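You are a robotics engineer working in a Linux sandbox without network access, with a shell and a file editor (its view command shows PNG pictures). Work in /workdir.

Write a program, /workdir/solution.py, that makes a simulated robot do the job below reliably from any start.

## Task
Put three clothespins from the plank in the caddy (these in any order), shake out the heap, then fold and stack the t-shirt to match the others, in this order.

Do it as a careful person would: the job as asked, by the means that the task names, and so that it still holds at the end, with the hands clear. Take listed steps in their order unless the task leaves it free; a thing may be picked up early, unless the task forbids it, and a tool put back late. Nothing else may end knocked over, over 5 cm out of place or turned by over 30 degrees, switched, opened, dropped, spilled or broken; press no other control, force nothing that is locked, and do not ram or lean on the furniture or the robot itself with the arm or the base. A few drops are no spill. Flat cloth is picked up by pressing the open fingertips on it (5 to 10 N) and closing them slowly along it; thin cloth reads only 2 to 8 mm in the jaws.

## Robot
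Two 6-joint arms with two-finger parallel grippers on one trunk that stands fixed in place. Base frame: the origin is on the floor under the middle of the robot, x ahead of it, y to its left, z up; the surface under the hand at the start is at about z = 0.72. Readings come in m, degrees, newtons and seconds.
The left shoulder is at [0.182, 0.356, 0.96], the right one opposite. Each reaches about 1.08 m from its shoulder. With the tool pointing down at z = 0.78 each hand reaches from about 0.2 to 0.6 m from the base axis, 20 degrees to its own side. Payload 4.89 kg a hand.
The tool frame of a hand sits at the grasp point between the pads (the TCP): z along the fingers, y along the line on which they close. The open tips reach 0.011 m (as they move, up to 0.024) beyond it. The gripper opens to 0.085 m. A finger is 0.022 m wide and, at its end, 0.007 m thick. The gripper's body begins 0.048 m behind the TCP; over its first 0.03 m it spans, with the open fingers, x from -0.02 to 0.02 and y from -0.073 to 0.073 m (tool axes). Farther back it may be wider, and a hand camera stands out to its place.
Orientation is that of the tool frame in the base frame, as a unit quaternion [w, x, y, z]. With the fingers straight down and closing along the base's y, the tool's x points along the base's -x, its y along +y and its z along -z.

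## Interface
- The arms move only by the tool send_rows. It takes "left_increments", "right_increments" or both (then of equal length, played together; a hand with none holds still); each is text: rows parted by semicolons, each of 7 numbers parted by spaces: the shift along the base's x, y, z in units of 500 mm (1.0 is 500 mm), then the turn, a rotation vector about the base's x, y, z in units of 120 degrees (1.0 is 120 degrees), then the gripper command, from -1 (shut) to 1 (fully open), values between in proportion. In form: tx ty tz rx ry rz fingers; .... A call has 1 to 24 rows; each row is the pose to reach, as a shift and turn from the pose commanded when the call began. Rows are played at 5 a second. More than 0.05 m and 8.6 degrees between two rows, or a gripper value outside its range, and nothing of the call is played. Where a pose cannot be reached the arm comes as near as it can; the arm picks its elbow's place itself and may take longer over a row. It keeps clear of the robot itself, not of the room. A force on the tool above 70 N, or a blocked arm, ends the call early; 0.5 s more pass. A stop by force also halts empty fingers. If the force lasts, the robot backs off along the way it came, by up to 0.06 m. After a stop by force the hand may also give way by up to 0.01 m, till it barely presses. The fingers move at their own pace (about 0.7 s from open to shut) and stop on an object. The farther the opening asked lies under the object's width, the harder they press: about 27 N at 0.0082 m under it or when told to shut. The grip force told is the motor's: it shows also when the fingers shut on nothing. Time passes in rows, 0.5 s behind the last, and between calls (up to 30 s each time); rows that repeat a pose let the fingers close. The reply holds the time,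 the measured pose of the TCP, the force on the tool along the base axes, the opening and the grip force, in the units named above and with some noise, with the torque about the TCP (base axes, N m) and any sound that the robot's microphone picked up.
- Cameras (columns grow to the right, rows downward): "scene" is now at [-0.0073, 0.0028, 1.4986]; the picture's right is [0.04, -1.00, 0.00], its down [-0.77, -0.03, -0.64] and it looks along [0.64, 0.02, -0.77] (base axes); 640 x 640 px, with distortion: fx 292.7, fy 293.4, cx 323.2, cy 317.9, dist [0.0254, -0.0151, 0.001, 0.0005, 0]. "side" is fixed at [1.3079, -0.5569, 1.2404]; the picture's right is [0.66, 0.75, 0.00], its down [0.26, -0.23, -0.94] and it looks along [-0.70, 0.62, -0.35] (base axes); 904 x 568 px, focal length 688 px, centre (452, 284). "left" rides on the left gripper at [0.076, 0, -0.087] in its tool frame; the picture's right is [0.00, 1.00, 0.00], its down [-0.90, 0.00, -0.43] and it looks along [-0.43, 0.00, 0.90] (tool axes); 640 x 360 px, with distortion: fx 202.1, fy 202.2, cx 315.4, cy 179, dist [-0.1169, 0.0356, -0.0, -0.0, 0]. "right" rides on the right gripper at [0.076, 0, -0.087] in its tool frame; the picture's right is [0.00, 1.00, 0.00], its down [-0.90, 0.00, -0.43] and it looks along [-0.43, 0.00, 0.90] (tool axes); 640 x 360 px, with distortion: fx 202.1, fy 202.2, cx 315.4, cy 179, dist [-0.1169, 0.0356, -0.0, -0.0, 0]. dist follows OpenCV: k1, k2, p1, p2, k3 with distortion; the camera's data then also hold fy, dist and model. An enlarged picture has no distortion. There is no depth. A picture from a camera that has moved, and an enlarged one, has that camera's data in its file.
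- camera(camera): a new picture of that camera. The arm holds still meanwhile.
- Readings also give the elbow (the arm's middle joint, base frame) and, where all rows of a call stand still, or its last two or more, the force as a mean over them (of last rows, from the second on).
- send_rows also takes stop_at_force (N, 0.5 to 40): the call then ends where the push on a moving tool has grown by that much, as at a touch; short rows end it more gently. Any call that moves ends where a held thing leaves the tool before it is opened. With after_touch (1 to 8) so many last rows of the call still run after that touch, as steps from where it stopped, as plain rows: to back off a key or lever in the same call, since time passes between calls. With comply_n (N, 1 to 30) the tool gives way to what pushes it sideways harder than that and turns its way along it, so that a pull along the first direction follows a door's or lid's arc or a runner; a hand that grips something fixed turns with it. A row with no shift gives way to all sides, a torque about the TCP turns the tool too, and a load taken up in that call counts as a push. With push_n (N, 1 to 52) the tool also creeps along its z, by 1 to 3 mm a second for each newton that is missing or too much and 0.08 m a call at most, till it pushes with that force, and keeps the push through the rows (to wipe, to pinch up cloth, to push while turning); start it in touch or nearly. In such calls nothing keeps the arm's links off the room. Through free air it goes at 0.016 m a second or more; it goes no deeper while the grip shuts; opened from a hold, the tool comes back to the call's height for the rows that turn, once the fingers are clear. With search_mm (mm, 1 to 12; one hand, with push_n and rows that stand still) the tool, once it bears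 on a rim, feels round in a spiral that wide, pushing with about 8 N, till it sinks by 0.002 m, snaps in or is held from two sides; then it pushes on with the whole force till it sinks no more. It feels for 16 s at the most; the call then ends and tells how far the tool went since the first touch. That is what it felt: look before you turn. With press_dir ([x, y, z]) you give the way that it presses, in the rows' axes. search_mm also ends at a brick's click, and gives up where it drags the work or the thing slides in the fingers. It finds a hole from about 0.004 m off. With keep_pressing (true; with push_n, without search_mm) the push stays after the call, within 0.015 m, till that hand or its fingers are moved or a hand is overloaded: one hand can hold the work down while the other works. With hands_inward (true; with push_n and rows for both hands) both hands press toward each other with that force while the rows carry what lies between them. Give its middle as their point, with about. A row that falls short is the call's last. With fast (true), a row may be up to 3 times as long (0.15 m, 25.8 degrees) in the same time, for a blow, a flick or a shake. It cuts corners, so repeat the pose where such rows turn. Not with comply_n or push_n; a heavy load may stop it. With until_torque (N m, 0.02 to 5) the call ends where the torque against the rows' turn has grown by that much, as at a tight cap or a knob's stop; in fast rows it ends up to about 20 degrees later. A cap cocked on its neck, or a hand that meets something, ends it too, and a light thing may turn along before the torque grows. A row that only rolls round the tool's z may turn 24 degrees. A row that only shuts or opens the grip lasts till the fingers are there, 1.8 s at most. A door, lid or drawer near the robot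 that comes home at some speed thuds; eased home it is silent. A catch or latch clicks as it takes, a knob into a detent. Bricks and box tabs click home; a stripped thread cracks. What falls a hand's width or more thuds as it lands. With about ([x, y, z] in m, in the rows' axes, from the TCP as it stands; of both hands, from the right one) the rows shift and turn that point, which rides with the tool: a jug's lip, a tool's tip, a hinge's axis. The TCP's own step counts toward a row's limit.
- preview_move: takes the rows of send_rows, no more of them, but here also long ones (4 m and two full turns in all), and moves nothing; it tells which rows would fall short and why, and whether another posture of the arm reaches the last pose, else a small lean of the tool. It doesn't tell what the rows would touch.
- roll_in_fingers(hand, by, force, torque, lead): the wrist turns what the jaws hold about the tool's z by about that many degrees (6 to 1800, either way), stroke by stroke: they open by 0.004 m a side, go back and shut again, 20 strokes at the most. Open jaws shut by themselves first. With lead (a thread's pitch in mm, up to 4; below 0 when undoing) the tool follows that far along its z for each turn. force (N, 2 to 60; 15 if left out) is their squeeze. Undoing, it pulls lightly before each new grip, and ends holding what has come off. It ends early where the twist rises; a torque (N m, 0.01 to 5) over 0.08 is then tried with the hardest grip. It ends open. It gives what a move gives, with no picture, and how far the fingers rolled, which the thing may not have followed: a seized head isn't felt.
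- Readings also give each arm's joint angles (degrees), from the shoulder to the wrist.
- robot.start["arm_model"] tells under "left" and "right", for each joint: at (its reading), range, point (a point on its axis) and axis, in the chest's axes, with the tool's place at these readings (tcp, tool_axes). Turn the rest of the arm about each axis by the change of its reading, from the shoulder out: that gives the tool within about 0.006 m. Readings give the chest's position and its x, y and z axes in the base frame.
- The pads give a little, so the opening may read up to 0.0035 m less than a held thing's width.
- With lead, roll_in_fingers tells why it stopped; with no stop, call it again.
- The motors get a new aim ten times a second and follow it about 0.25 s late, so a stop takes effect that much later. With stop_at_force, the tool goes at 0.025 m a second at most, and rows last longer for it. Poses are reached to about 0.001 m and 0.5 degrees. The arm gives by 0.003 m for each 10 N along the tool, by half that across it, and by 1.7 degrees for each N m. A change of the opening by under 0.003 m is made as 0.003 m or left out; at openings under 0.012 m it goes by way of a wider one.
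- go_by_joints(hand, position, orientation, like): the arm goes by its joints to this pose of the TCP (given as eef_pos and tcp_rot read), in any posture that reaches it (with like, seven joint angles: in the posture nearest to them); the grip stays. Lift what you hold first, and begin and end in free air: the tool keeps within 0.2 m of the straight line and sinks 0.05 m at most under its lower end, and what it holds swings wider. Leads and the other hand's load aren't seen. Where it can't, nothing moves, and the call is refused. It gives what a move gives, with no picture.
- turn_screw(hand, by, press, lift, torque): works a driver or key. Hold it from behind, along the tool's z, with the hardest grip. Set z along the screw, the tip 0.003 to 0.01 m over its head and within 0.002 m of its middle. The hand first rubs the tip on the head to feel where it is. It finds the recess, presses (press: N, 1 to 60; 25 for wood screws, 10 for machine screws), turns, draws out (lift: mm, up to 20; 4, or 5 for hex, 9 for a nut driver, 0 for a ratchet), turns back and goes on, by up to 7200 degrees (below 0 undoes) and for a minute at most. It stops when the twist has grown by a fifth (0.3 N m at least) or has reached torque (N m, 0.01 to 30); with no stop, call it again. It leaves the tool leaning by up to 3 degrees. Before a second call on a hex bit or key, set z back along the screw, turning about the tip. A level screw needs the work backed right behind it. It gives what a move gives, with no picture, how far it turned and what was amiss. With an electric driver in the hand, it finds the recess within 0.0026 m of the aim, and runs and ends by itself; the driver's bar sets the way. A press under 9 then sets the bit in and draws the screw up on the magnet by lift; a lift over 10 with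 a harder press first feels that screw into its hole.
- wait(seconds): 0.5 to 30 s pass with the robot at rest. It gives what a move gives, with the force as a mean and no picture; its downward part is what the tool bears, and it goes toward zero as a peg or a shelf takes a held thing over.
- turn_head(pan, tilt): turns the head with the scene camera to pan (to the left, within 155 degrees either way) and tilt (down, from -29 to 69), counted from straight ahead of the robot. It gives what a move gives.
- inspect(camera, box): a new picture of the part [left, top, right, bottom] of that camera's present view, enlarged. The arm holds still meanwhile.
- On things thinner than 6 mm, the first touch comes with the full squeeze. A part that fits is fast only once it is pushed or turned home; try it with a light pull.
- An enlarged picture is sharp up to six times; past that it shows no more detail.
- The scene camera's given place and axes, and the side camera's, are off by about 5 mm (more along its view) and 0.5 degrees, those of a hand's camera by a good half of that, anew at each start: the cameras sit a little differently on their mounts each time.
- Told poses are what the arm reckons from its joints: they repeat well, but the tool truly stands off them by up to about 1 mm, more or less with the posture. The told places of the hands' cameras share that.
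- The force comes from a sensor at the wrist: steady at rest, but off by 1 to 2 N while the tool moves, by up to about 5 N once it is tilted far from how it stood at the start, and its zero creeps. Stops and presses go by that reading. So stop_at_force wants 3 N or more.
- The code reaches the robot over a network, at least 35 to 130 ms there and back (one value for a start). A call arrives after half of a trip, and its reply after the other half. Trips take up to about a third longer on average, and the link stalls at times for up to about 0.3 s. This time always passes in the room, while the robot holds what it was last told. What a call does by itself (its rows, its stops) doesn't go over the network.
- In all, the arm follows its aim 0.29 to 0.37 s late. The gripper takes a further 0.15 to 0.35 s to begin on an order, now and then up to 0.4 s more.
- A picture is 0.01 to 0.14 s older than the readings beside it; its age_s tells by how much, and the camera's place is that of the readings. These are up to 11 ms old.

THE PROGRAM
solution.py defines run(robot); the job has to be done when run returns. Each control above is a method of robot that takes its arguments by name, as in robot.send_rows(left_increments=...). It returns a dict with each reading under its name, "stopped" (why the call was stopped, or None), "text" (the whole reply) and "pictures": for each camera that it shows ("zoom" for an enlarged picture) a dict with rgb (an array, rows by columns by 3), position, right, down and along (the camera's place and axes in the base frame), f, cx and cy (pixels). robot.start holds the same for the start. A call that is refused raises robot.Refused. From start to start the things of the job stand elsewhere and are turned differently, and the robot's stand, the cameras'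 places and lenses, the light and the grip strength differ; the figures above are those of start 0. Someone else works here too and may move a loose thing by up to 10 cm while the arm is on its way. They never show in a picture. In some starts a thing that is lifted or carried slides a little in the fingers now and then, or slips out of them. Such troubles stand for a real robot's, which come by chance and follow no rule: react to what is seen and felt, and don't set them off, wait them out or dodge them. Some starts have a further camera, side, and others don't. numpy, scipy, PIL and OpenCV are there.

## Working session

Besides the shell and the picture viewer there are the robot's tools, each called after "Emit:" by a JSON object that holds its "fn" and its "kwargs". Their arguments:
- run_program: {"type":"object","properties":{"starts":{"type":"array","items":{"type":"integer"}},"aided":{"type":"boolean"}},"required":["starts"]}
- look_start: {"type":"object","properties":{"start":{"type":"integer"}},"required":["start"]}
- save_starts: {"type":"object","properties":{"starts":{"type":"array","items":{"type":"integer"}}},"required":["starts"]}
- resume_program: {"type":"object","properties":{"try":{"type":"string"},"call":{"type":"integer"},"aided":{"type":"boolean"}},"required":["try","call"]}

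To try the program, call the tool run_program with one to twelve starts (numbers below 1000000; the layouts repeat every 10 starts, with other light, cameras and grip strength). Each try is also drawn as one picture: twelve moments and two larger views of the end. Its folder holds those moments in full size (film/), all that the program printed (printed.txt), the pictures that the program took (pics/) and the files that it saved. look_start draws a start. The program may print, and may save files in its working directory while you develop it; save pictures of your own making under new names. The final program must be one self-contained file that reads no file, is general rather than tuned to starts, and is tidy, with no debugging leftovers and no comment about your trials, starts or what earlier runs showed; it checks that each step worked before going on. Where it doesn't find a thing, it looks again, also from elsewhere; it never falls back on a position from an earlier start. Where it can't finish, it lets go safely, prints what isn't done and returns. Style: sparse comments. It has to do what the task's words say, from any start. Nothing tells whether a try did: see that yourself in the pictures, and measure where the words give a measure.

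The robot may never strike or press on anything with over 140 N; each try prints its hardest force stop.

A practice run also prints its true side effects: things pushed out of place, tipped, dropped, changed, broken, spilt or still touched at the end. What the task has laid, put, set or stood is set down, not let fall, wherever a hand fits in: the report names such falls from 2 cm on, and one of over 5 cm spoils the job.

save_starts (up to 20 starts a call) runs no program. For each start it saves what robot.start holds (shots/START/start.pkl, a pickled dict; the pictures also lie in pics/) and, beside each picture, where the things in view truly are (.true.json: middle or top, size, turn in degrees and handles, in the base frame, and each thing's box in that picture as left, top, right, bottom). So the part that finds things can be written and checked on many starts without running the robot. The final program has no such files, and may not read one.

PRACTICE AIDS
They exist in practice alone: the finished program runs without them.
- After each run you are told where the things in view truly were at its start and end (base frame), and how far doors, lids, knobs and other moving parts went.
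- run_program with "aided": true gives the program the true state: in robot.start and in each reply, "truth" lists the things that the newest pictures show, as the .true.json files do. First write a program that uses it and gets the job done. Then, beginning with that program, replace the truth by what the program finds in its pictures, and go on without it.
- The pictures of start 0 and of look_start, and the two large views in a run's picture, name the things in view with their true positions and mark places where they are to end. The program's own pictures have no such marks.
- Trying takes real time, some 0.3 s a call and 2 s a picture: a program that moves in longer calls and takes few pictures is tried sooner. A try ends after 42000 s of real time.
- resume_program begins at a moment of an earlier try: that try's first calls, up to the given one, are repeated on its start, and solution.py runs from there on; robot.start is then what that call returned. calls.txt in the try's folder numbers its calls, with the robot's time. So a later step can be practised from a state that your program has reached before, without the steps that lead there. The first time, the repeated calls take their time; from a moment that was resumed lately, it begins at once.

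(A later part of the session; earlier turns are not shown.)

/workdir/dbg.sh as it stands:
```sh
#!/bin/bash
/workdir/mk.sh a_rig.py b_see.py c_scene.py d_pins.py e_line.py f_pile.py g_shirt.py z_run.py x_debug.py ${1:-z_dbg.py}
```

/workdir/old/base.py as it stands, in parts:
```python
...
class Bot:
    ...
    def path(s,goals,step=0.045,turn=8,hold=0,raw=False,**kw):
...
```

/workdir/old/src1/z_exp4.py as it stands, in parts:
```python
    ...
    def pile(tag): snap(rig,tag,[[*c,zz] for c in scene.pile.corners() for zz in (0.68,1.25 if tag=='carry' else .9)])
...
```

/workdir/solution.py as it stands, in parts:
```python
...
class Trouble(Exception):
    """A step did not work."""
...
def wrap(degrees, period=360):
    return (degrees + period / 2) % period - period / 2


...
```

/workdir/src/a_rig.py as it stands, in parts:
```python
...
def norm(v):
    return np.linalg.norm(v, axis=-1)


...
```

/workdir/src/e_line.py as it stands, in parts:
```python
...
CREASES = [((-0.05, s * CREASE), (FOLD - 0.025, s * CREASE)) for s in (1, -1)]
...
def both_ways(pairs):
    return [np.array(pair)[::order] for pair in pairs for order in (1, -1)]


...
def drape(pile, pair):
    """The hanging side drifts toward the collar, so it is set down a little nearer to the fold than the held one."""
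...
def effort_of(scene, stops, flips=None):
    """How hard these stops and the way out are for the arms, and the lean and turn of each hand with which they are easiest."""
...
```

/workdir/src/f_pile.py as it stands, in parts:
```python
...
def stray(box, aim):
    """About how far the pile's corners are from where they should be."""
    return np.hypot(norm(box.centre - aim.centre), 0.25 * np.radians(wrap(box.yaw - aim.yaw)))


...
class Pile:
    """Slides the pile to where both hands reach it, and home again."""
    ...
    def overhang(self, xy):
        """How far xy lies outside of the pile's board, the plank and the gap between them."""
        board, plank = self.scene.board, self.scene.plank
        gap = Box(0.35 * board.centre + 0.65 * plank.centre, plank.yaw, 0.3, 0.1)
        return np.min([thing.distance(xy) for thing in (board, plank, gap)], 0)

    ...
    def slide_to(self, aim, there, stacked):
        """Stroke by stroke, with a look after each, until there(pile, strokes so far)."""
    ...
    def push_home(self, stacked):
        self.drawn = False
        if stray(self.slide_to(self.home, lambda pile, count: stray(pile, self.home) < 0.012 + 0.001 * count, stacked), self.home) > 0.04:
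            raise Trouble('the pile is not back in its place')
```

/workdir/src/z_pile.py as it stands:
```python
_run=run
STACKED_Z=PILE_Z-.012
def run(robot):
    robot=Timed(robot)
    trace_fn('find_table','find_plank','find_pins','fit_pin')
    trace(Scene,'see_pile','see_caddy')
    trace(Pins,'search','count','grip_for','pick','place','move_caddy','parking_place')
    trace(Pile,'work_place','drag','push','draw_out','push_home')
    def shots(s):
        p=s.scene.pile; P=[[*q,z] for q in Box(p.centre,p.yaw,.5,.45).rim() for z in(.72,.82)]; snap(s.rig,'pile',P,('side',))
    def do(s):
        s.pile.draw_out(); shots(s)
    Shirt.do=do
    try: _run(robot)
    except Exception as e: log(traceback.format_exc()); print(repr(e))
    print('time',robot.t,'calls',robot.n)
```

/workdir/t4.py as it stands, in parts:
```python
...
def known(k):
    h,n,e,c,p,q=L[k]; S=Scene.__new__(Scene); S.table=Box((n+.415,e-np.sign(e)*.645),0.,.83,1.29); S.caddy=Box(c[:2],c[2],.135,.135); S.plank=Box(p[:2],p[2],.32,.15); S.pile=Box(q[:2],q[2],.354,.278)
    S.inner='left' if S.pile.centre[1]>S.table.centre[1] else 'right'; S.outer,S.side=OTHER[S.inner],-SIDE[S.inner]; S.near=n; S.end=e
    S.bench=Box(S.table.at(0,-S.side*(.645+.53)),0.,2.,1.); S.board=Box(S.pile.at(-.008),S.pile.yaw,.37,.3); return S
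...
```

```bash
cd /workdir && python mock4.py 2 >/dev/null; grep -E '^(< see_pile|> push|> drag|> draw)' /tmp/mock/log.txt
```

```text
> draw_out () 
< see_pile Box([0.851 0.253] 4.0 0.354 0.278)
> drag ([0.951 0.26 ], 214.000, 0.180) 
< see_pile Box([0.703 0.175] -8.9 0.354 0.278)
> push ([0.863 0.29 ], -98.892, 0.180, 0, 0.050) 
< see_pile Box([0.644 0.062] -29.8 0.354 0.278)
> push ([0.471 0.001], 60.159, 0.160, 0, 0.050) 
< see_pile Box([0.734 0.146] -47.1 0.354 0.278)
> push ([0.931 0.138], -117.105, 0.080, 0, 0.050) 
< see_pile Box([0.703 0.116] -59.0 0.354 0.278)
> push ([ 0.701 -0.094], 120.984, 0.160, 0, 0.050) 
< see_pile Box([0.67  0.246] -72.7 0.354 0.278)
> push_home (True) 
< see_pile Box([0.67  0.246] -72.7 0.354 0.278)
> push ([0.579 0.071], -2.683, 0.080, 22, 0.050) 
< see_pile Box([0.712 0.258] -60.8 0.354 0.278)
> push ([0.538 0.343], -40.772, 0.160, 22, 0.050) 
< see_pile Box([0.842 0.174] -54.2 0.354 0.278)
> push ([0.92  0.304], -164.185, 0.100, 22, 0.050) 
< see_pile Box([0.773 0.134] -42.9 0.354 0.278)
> push ([ 0.781 -0.063], 47.066, 0.180, 22, 0.050) 
< see_pile Box([0.825 0.25 ] -22.0 0.354 0.278)
> push ([0.636 0.208], -41.984, 0.050, 22, 0.050) 
< see_pile Box([0.856 0.238] -15.3 0.354 0.278)
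> push ([0.955 0.067], 54.683, 0.074, 22, 0.050) 
< see_pile Box([0.868 0.276] -4.4 0.354 0.278)
```

```bash
cd /workdir && cat > /tmp/b3.py <<'E'
import sys; sys.path.insert(0,'/workdir')
from t4 import *
for k in map(int,sys.argv[1:]):
    S=known(k); seen=[]
    e=Pile.effort
    def eff(s,p): o=e(s,p); seen.append((p,o)); return o
    Pile.effort=eff; P=Pile(None,S); Pile.effort=e
    print(k,'work',P.work.centre,P.work.yaw)
    for p,o in sorted(seen,key=lambda x:x[1])[:14]:
        print('   ',p.centre,p.yaw,'move %.2f'%norm(p.centre-S.pile.centre),'effort %.0f'%o,[round(effort_of(S,drape(p,q))[0]) for q in both_ways(CREASES)],'over %.3f'%P.overhang(p.centre))
E
python /tmp/b3.py 2 6 0
```

```text
2 work [0.691 0.233] -81.0
    [0.691 0.233] -81.0 move 0.16 effort 13 [22, 2266, 10, 790] over -0.032
    [0.731 0.173] 64.0 move 0.14 effort 25 [835, 49, 2794, 17] over -0.068
    [0.751 0.133] 54.0 move 0.16 effort 28 [850, 68, 2448, 18] over -0.037
    [0.671 0.233] 79.0 move 0.18 effort 30 [1063, 34, 2927, 25] over -0.012
    [0.711 0.213] 69.0 move 0.15 effort 32 [1213, 99, 3103, 17] over -0.051
    [0.791 0.153] 74.0 move 0.12 effort 37 [1823, 30, 3747, 45] over -0.054
    [0.691 0.213] -66.0 move 0.16 effort 47 [347, 2262, 10, 750] over -0.031
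    [0.711 0.173] -61.0 move 0.16 effort 48 [565, 1981, 11, 816] over -0.048
    [0.771 0.173] -81.0 move 0.11 effort 49 [297, 2923, 12, 849] over -0.076
    [0.671 0.193] -56.0 move 0.19 effort 49 [420, 1627, 12, 804] over -0.009
    [0.731 0.213] -76.0 move 0.13 effort 50 [340, 2778, 13, 837] over -0.071
    [0.691 0.213] 54.0 move 0.16 effort 51 [1405, 248, 2325, 14] over -0.031
    [0.691 0.173] 44.0 move 0.18 effort 52 [1392, 236, 1451, 16] over -0.028
    [0.771 0.233] -86.0 move 0.08 effort 53 [492, 3461, 16, 1359] over -0.112
6 work [ 0.634 -0.5  ] 106.0
    [ 0.574 -0.44 ] 101.0 move 0.45 effort 16 [1105, 20, 3047, 13] over 0.099
    [ 0.534 -0.46 ] 96.0 move 0.42 effort 17 [1171, 24, 3093, 14] over 0.080
    [ 0.654 -0.46 ] 101.0 move 0.46 effort 23 [2199, 15, 4164, 52] over 0.078
    [ 0.714 -0.48 ] 121.0 move 0.47 effort 28 [3713, 41, 4516, 22] over 0.057
    [ 0.674 -0.46 ] 126.0 move 0.47 effort 29 [3460, 82, 3379, 16] over 0.077
    [ 0.594 -0.46 ] 111.0 move 0.44 effort 31 [1639, 107, 3091, 15] over 0.079
    [ 0.634 -0.5  ] 106.0 move 0.41 effort 32 [2437, 26, 4450, 42] over 0.038
    [ 0.614 -0.48 ] 96.0 move 0.42 effort 37 [2203, 17, 4168, 134] over 0.058
    [ 0.554 -0.48 ] 106.0 move 0.41 effort 42 [1388, 186, 3143, 14] over 0.059
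    [ 0.594 -0.52 ] 101.0 move 0.38 effort 45 [2455, 37, 4448, 52] over 0.019
    [ 0.514 -0.5  ] 101.0 move 0.38 effort 52 [1425, 311, 3233, 14] over 0.040
    [ 0.634 -0.48 ] 121.0 move 0.43 effort 53 [3102, 355, 3448, 15] over 0.058
    [ 0.574 -0.5  ] 91.0 move 0.39 effort 54 [2316, 17, 4187, 296] over 0.039
    [ 0.534 -0.52 ] 111.0 move 0.36 effort 58 [2489, 773, 3363, 21] over 0.020
0 work [0.693 0.352] 54.0
    [0.673 0.292] 69.0 move 0.48 effort 17 [1533, 15, 3486, 17] over 0.070
    [0.713 0.292] 59.0 move 0.46 effort 18 [2329, 15, 3814, 21] over 0.068
    [0.653 0.332] 64.0 move 0.46 effort 19 [2115, 16, 3650, 17] over 0.046
    [0.613 0.352] 69.0 move 0.47 effort 19 [1791, 18, 3586, 17] over 0.077
    [0.693 0.352] 54.0 move 0.42 effort 21 [3553, 18, 4114, 21] over 0.008
    [0.733 0.332] 49.0 move 0.41 effort 25 [4008, 23, 4214, 22] over 0.028
    [0.633 0.372] 59.0 move 0.44 effort 27 [3036, 46, 3756, 20] over 0.057
    [0.653 0.332] -76.0 move 0.46 effort 47 [399, 3300, 10, 1173] over 0.046
    [0.613 0.352] -71.0 move 0.47 effort 48 [422, 3179, 11, 1043] over 0.077
    [0.673 0.372] -86.0 move 0.41 effort 48 [413, 3739, 11, 1935] over 0.017
    [0.633 0.352] 89.0 move 0.45 effort 50 [2431, 12, 4220, 455] over 0.058
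    [0.693 0.312] -81.0 move 0.45 effort 50 [408, 3469, 12, 1285] over 0.048
    [0.673 0.332] 84.0 move 0.44 effort 50 [2581, 12, 4298, 484] over 0.033
    [0.633 0.392] -81.0 move 0.42 effort 51 [465, 3681, 13, 1782] over 0.057
```

```bash
cd /workdir && python - <<'E'
p='/workdir/src/f_pile.py'; s=open(p).read()
old=s[s.index("        if stray(self.slide_to(self.home"):]
new='''        pile = self.slide_to(self.home, lambda pile, count: stray(pile, self.home) < 0.012 + 0.001 * count, stacked)
        if norm(pile.centre - self.home.centre) > 0.04 or abs(wrap(pile.yaw - self.home.yaw)) > 15:
            raise Trouble('the pile is not back in its place')
'''
s=s.replace(old,new); open(p,'w').write(s)
E
./dbg.sh z_pile.py; python -c "
import ast;ast.parse(open('/workdir/solution.py').read())"
```

```text
(no output)
```

Emit:
{"fn": "run_program", "kwargs": {"starts": [20,21,22,23,24,25,26,27,28,29,32,36], "aided": true}}

```text
start 20: the program ran to its end; ended at 257 s after 130 calls; force stops 0; side effects: none; picture: runs/017_start20/film.png
truly, at the start (base frame, m): clothespin middle [0.734, 0.301, 0.728], turned -76.0 degrees; peg tub top [0.521, 0.262, 0.724], turned -140.0 degrees; clothespin middle [0.834, 0.469, 0.742], turned -104.0 degrees; clothespin middle [0.934, 0.444, 0.742], turned 33.0 degrees; orange t-shirt middle [0.668, -0.204, 0.764], its own corners (two of the hem, then the upper outer ends) [[0.751, -0.159, 0.724], [0.666, -0.226, 0.722], [0.692, -0.054, 0.732], [0.755, -0.232, 0.721]], the middle of its top edge [0.554, -0.218, 0.724], 12% lying open; caddy middle [0.521, 0.262, 0.742], turned -140.0 degrees; plank middle [0.855, 0.42, 0.727], turned 90.0 degrees
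truly, at the end (base frame, m): clothespin middle [0.491, 0.276, 0.732], turned 40.0 degrees; peg tub top [0.511, 0.257, 0.724], turned -140.0 degrees; clothespin middle [0.531, 0.229, 0.732], turned -140.0 degrees; clothespin middle [0.511, 0.253, 0.732], turned 40.0 degrees; orange t-shirt middle [0.668, -0.204, 0.764], its own corners (two of the hem, then the upper outer ends) [[0.751, -0.159, 0.724], [0.666, -0.226, 0.722], [0.692, -0.054, 0.732], [0.755, -0.232, 0.721]], the middle of its top edge [0.554, -0.218, 0.724], 12% lying open
The pins are in the caddy and the shirt is on its pile.
time 256.9 calls 130

start 21: the program ran to its end; ended at 564 s after 370 calls; force stops 0; side effects: none; picture: runs/017_start21/film.png
truly, at the start (base frame, m): clothespin middle [0.789, 0.293, 0.742], turned 89.0 degrees; peg tub top [0.489, 0.235, 0.724], turned 23.0 degrees; clothespin middle [0.968, 0.325, 0.728], turned -77.0 degrees; clothespin middle [0.875, 0.389, 0.729], turned 176.0 degrees; orange t-shirt middle [0.589, -0.317, 0.764], its own corners (two of the hem, then the upper outer ends) [[0.677, -0.282, 0.724], [0.585, -0.339, 0.722], [0.628, -0.171, 0.732], [0.673, -0.354, 0.721]], the middle of its top edge [0.474, -0.32, 0.724], 12% lying open; caddy middle [0.489, 0.235, 0.742], turned 23.0 degrees; plank middle [0.759, 0.293, 0.727], turned 89.0 degrees
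truly, at the end (base frame, m): clothespin middle [0.47, 0.254, 0.732], turned 24.0 degrees; peg tub top [0.48, 0.231, 0.724], turned 24.0 degrees; clothespin middle [0.492, 0.203, 0.732], turned 25.0 degrees; clothespin middle [0.875, 0.389, 0.729], turned 176.0 degrees; orange t-shirt middle [0.589, -0.317, 0.764], its own corners (two of the hem, then the upper outer ends) [[0.677, -0.282, 0.724], [0.585, -0.339, 0.722], [0.628, -0.171, 0.732], [0.673, -0.354, 0.721]], the middle of its top edge [0.474, -0.32, 0.724], 12% lying open
Not done: the clothespins, and so the shirt (only 2 pins are in the caddy)
time 563.5 calls 370

start 22: the program ran to its end; ended at 220 s after 123 calls; force stops 1, the hardest at 113 N; side effects: none; picture: runs/017_start22/film.png
truly, at the start (base frame, m): clothespin middle [0.796, -0.028, 0.742], turned 90.0 degrees; peg tub top [0.593, -0.027, 0.736], turned 172.0 degrees; clothespin middle [0.953, -0.016, 0.736], turned -4.0 degrees; clothespin middle [0.693, -0.163, 0.728], turned -152.0 degrees; orange t-shirt middle [0.626, -0.714, 0.764], its own corners (two of the hem, then the upper outer ends) [[0.72, -0.718, 0.724], [0.613, -0.731, 0.722], [0.723, -0.597, 0.732], [0.686, -0.782, 0.721]], the middle of its top edge [0.521, -0.667, 0.724], 12% lying open; routing template middle [0.57, 0.61, 0.909], turned -90.0 degrees; painted trim middle [0.72, 0.61, 0.909], turned -90.0 degrees
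truly, at the end (base frame, m): clothespin middle [0.579, -0.055, 0.742], turned 171.0 degrees; peg tub top [0.588, -0.028, 0.735], turned 171.0 degrees; clothespin middle [0.595, -0.002, 0.744], turned 171.0 degrees; clothespin middle [0.579, -0.028, 0.742], turned -8.0 degrees; orange t-shirt middle [0.626, -0.714, 0.764], its own corners (two of the hem, then the upper outer ends) [[0.72, -0.718, 0.724], [0.613, -0.731, 0.722], [0.723, -0.597, 0.732], [0.686, -0.782, 0.721]], the middle of its top edge [0.521, -0.667, 0.724], 12% lying open; routing template middle [0.57, 0.61, 0.909], turned -90.0 degrees
Not done: folding and stacking the shirt (stopped in row 6 (left hand): the force on the tool passed its limit at 113 N (the readings are from after the stop); the commanded pose is now the measured one)
time 220.0 calls 123

start 23: the program ran to its end; ended at 298 s after 150 calls; force stops 0; side effects: none; picture: runs/017_start23/film.png
truly, at the start (base frame, m): clothespin middle [0.579, -0.501, 0.742], turned 66.0 degrees; peg tub top [0.655, -0.36, 0.724], turned -108.0 degrees; clothespin middle [0.528, -0.391, 0.728], turned 105.0 degrees; clothespin middle [0.716, -0.582, 0.739], turned -31.0 degrees; orange t-shirt middle [0.785, 0.112, 0.764], its own corners (two of the hem, then the upper outer ends) [[0.697, 0.078, 0.724], [0.789, 0.134, 0.722], [0.744, -0.034, 0.732], [0.702, 0.15, 0.721]], the middle of its top edge [0.9, 0.113, 0.724], 12% lying open; plank middle [0.545, -0.52, 0.727], turned -90.0 degrees; caddy middle [0.655, -0.36, 0.742], turned -108.0 degrees; folded orange t-shirt middle [0.508, -0.81, 0.763], turned -87.0 degrees; folded orange t-shirt middle [0.525, -0.814, 0.743], turned -89.0 degrees;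 shirt board middle [0.516, -0.813, 0.727], turned -88.0 degrees
truly, at the end (base frame, m): clothespin middle [0.628, -0.391, 0.732], turned 162.0 degrees; peg tub top [0.639, -0.356, 0.724], turned -108.0 degrees; clothespin middle [0.642, -0.33, 0.732], turned -18.0 degrees; clothespin middle [0.63, -0.359, 0.732], turned 161.0 degrees; orange t-shirt middle [0.785, 0.112, 0.764], its own corners (two of the hem, then the upper outer ends) [[0.697, 0.078, 0.724], [0.789, 0.134, 0.722], [0.744, -0.034, 0.732], [0.702, 0.15, 0.721]], the middle of its top edge [0.9, 0.113, 0.724], 12% lying open
The pins are in the caddy and the shirt is on its pile.
time 298.1 calls 150

start 24: the program ran to its end; ended at 247 s after 125 calls; force stops 0; side effects: none; picture: runs/017_start24/film.png
truly, at the start (base frame, m): clothespin middle [0.657, 0.379, 0.728], turned 98.0 degrees; peg tub top [0.762, 0.198, 0.734], turned 64.0 degrees; clothespin middle [1.083, 0.337, 0.728], turned 11.0 degrees; clothespin middle [0.89, 0.293, 0.742], turned 86.0 degrees; orange t-shirt middle [0.687, -0.353, 0.764], its own corners (two of the hem, then the upper outer ends) [[0.781, -0.362, 0.724], [0.673, -0.37, 0.722], [0.789, -0.241, 0.732], [0.743, -0.424, 0.721]], the middle of its top edge [0.584, -0.302, 0.724], 12% lying open; caddy middle [0.762, 0.195, 0.753], turned 64.0 degrees; plank middle [0.86, 0.295, 0.727], turned 86.0 degrees
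truly, at the end (base frame, m): clothespin middle [0.733, 0.207, 0.743], turned 61.0 degrees; peg tub top [0.759, 0.194, 0.734], turned 64.0 degrees; clothespin middle [0.786, 0.176, 0.74], turned 65.0 degrees; clothespin middle [0.758, 0.188, 0.742], turned 64.0 degrees; orange t-shirt middle [0.687, -0.353, 0.764], its own corners (two of the hem, then the upper outer ends) [[0.781, -0.362, 0.724], [0.673, -0.37, 0.722], [0.789, -0.241, 0.732], [0.743, -0.424, 0.721]], the middle of its top edge [0.584, -0.302, 0.724], 12% lying open
The pins are in the caddy and the shirt is on its pile.
time 246.7 calls 125

start 25: the program ran to its end; ended at 234 s after 125 calls; force stops 0; side effects: none; picture: runs/017_start25/film.png
truly, at the start (base frame, m): clothespin middle [1.087, 0.194, 0.728], turned 175.0 degrees; peg tub top [0.701, 0.302, 0.737], turned 126.0 degrees; clothespin middle [0.873, 0.238, 0.728], turned -36.0 degrees; clothespin middle [0.88, 0.38, 0.742], turned 89.0 degrees; orange t-shirt middle [0.586, -0.268, 0.764], its own corners (two of the hem, then the upper outer ends) [[0.679, -0.284, 0.724], [0.571, -0.284, 0.722], [0.697, -0.164, 0.732], [0.637, -0.344, 0.721]], the middle of its top edge [0.487, -0.209, 0.724], 12% lying open; routing template middle [0.62, 1.01, 0.909], turned -90.0 degrees
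truly, at the end (base frame, m): clothespin middle [0.693, 0.327, 0.749], turned 32.0 degrees; peg tub top [0.712, 0.301, 0.737], turned 123.0 degrees; clothespin middle [0.725, 0.275, 0.741], turned -147.0 degrees; clothespin middle [0.706, 0.299, 0.745], turned 33.0 degrees; orange t-shirt middle [0.586, -0.268, 0.764], its own corners (two of the hem, then the upper outer ends) [[0.679, -0.284, 0.724], [0.571, -0.284, 0.722], [0.697, -0.164, 0.732], [0.637, -0.344, 0.721]], the middle of its top edge [0.487, -0.209, 0.724], 12% lying open
The pins are in the caddy and the shirt is on its pile.
time 233.8 calls 125

start 26: the program ran to its end; ended at 275 s after 155 calls; force stops 0; side effects: none; picture: runs/017_start26/film.png
truly, at the start (base frame, m): clothespin middle [0.311, -0.368, 0.728], turned 148.0 degrees; peg tub top [0.835, -0.808, 0.724], turned 100.0 degrees; clothespin middle [0.326, -0.452, 0.728], turned 164.0 degrees; clothespin middle [0.551, -0.615, 0.742], turned -89.0 degrees; orange t-shirt middle [0.784, 0.017, 0.764], its own corners (two of the hem, then the upper outer ends) [[0.692, 0.039, 0.724], [0.8, 0.032, 0.722], [0.668, -0.08, 0.732], [0.738, 0.095, 0.721]], the middle of its top edge [0.879, -0.048, 0.724], 12% lying open; plank middle [0.581, -0.614, 0.727], turned -89.0 degrees
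truly, at the end (base frame, m): clothespin middle [0.835, -0.834, 0.732], turned 179.0 degrees; peg tub top [0.836, -0.798, 0.724], turned 93.0 degrees; clothespin middle [0.83, -0.769, 0.732], turned 6.0 degrees; clothespin middle [0.833, -0.804, 0.732], turned -177.0 degrees; orange t-shirt middle [0.784, 0.017, 0.764], its own corners (two of the hem, then the upper outer ends) [[0.692, 0.039, 0.724], [0.8, 0.032, 0.722], [0.668, -0.08, 0.732], [0.738, 0.095, 0.721]], the middle of its top edge [0.879, -0.048, 0.724], 12% lying open
The pins are in the caddy and the shirt is on its pile.
time 275.0 calls 155

start 27: the program ran to its end; ended at 259 s after 147 calls; force stops 0; side effects: none; picture: runs/017_start27/film.png
truly, at the start (base frame, m): clothespin middle [0.631, 0.135, 0.728], turned 63.0 degrees; peg tub top [0.48, 0.06, 0.724], turned -13.0 degrees; clothespin middle [1.026, 0.162, 0.728], turned 109.0 degrees; clothespin middle [0.831, 0.126, 0.742], turned 75.0 degrees; orange t-shirt middle [0.627, -0.485, 0.764], its own corners (two of the hem, then the upper outer ends) [[0.721, -0.486, 0.724], [0.615, -0.503, 0.722], [0.719, -0.365, 0.732], [0.69, -0.551, 0.721]], the middle of its top edge [0.52, -0.443, 0.724], 12% lying open; caddy middle [0.48, 0.06, 0.742], turned -13.0 degrees; plank middle [0.819, 0.154, 0.727], turned 94.0 degrees; folded orange t-shirt middle [0.841, 0.444, 0.763], turned 95.0 degrees
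truly, at the end (base frame, m): clothespin middle [0.467, 0.027, 0.732], turned -11.0 degrees; peg tub top [0.474, 0.054, 0.724], turned -13.0 degrees; clothespin middle [0.477, 0.087, 0.732], turned -14.0 degrees; clothespin middle [0.483, 0.054, 0.732], turned 166.0 degrees; orange t-shirt middle [0.627, -0.485, 0.764], its own corners (two of the hem, then the upper outer ends) [[0.721, -0.486, 0.724], [0.615, -0.503, 0.722], [0.719, -0.365, 0.732], [0.69, -0.551, 0.721]], the middle of its top edge [0.52, -0.443, 0.724], 12% lying open
The pins are in the caddy and the shirt is on its pile.
time 258.9 calls 147

start 28: the program ran to its end; ended at 234 s after 122 calls; force stops 1, the hardest at 74 N; side effects: crew pile was pushed out of place; shirt board was pushed out of place; tub board was pushed out of place; picture: runs/017_start28/film.png
truly, at the start (base frame, m): clothespin middle [1.018, 0.379, 0.729], turned -94.0 degrees; peg tub top [0.458, 0.45, 0.724], turned -15.0 degrees; clothespin middle [0.862, 0.458, 0.742], turned 105.0 degrees; clothespin middle [0.888, 0.24, 0.728], turned -157.0 degrees; orange t-shirt middle [0.693, -0.237, 0.764], its own corners (two of the hem, then the upper outer ends) [[0.788, -0.236, 0.724], [0.681, -0.256, 0.722], [0.783, -0.115, 0.732], [0.757, -0.302, 0.721]], the middle of its top edge [0.586, -0.198, 0.724], 12% lying open; plank middle [0.834, 0.417, 0.727], turned 84.0 degrees; caddy middle [0.458, 0.45, 0.742], turned -15.0 degrees
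truly, at the end (base frame, m): clothespin middle [0.426, 0.455, 0.732], turned -105.0 degrees; peg tub top [0.457, 0.447, 0.724], turned -15.0 degrees; clothespin middle [0.487, 0.446, 0.732], turned -105.0 degrees; clothespin middle [0.455, 0.446, 0.733], turned -105.0 degrees; orange t-shirt middle [0.693, -0.237, 0.764], its own corners (two of the hem, then the upper outer ends) [[0.788, -0.236, 0.724], [0.681, -0.256, 0.722], [0.783, -0.115, 0.732], [0.757, -0.302, 0.721]], the middle of its top edge [0.586, -0.198, 0.724], 12% lying open
Not done: putting the pile back (stopped in row 20 (left hand): the force on the tool passed its limit at 74 N (the readings are from after the stop); the commanded pose is now the measured one)
time 234.2 calls 122

start 29: the program ran to its end; ended at 205 s after 113 calls; force stops 0; side effects: none; picture: runs/017_start29/film.png
truly, at the start (base frame, m): clothespin middle [0.997, 0.338, 0.728], turned -7.0 degrees; peg tub top [0.617, 0.221, 0.734], turned -69.0 degrees; clothespin middle [0.846, 0.253, 0.742], turned -74.0 degrees; clothespin middle [0.794, 0.314, 0.742], turned 83.0 degrees; orange t-shirt middle [0.596, -0.39, 0.764], its own corners (two of the hem, then the upper outer ends) [[0.691, -0.389, 0.724], [0.584, -0.409, 0.722], [0.686, -0.268, 0.732], [0.66, -0.455, 0.721]], the middle of its top edge [0.489, -0.351, 0.724], 12% lying open; caddy middle [0.617, 0.219, 0.752], turned -69.0 degrees; plank middle [0.764, 0.318, 0.727], turned 83.0 degrees; folded orange t-shirt middle [0.812, 0.601, 0.763], turned 98.0 degrees; folded orange t-shirt middle [0.796, 0.598, 0.743], turned 96.0 degrees; shirt board middle [0.804, 0.604, 0.727], turned 97.0 degrees
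truly, at the end (base frame, m): clothespin middle [0.609, 0.235, 0.743], turned 7.0 degrees; peg tub top [0.614, 0.212, 0.733], turned -83.0 degrees; clothespin middle [0.62, 0.176, 0.737], turned 7.0 degrees; clothespin middle [0.612, 0.206, 0.74], turned 7.0 degrees; orange t-shirt middle [0.596, -0.39, 0.764], its own corners (two of the hem, then the upper outer ends) [[0.691, -0.389, 0.724], [0.584, -0.409, 0.722], [0.686, -0.268, 0.732], [0.66, -0.455, 0.721]], the middle of its top edge [0.489, -0.351, 0.724], 12% lying open
The pins are in the caddy and the shirt is on its pile.
time 205.3 calls 113

start 32: the program ran to its end; ended at 227 s after 115 calls; force stops 1, the hardest at 143 N; side effects: crew pile was pushed out of place; picture: runs/017_start32/film.png
truly, at the start (base frame, m): clothespin middle [0.796, -0.028, 0.742], turned 90.0 degrees; peg tub top [0.593, -0.027, 0.736], turned 172.0 degrees; clothespin middle [0.953, -0.016, 0.736], turned -4.0 degrees; clothespin middle [0.693, -0.163, 0.728], turned -152.0 degrees; orange t-shirt middle [0.626, -0.714, 0.764], its own corners (two of the hem, then the upper outer ends) [[0.72, -0.718, 0.724], [0.613, -0.731, 0.722], [0.723, -0.597, 0.732], [0.686, -0.782, 0.721]], the middle of its top edge [0.521, -0.667, 0.724], 12% lying open; caddy middle [0.59, -0.027, 0.754], turned 172.0 degrees; plank middle [0.766, -0.028, 0.727], turned 90.0 degrees
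truly, at the end (base frame, m): clothespin middle [0.58, -0.057, 0.742], turned 173.0 degrees; peg tub top [0.591, -0.028, 0.736], turned 172.0 degrees; clothespin middle [0.594, -0.005, 0.744], turned 172.0 degrees; clothespin middle [0.578, -0.029, 0.742], turned -8.0 degrees; orange t-shirt middle [0.626, -0.714, 0.764], its own corners (two of the hem, then the upper outer ends) [[0.72, -0.718, 0.724], [0.613, -0.731, 0.722], [0.723, -0.597, 0.732], [0.686, -0.782, 0.721]], the middle of its top edge [0.521, -0.667, 0.724], 12% lying open; routing template middle [0.57, 0.61, 0.909], turned -90.0 degrees
Not done: putting the pile back (stopped in row 6 (left hand): the force on the tool passed its limit at 143 N (the readings are from after the stop); the commanded pose is now the measured one)
time 227.0 calls 115

start 36: the program ran to its end; ended at 258 s after 154 calls; force stops 1, the hardest at 89 N; side effects: crew pile was pushed out of place; picture: runs/017_start36/film.png
truly, at the start (base frame, m): clothespin middle [0.311, -0.368, 0.728], turned 148.0 degrees; peg tub top [0.835, -0.808, 0.724], turned 100.0 degrees; clothespin middle [0.326, -0.452, 0.728], turned 164.0 degrees; clothespin middle [0.551, -0.615, 0.742], turned -89.0 degrees; orange t-shirt middle [0.784, 0.017, 0.764], its own corners (two of the hem, then the upper outer ends) [[0.692, 0.039, 0.724], [0.8, 0.032, 0.722], [0.668, -0.08, 0.732], [0.738, 0.095, 0.721]], the middle of its top edge [0.879, -0.048, 0.724], 12% lying open; plank middle [0.581, -0.614, 0.727], turned -89.0 degrees; folded orange t-shirt middle [0.474, -0.88, 0.763], turned -89.0 degrees
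truly, at the end (base frame, m): clothespin middle [0.817, -0.775, 0.732], turned 6.0 degrees; peg tub top [0.827, -0.804, 0.724], turned 94.0 degrees; clothespin middle [0.827, -0.834, 0.732], turned -177.0 degrees; clothespin middle [0.824, -0.806, 0.732], turned -175.0 degrees; orange t-shirt middle [0.784, 0.017, 0.764], its own corners (two of the hem, then the upper outer ends) [[0.692, 0.039, 0.724], [0.8, 0.032, 0.722], [0.668, -0.08, 0.732], [0.738, 0.095, 0.721]], the middle of its top edge [0.879, -0.048, 0.724], 12% lying open
Not done: putting the pile back (stopped in row 15 (right hand): the force on the tool passed its limit at 89 N (the readings are from after the stop); the commanded pose is now the measured one)
time 258.4 calls 154
```

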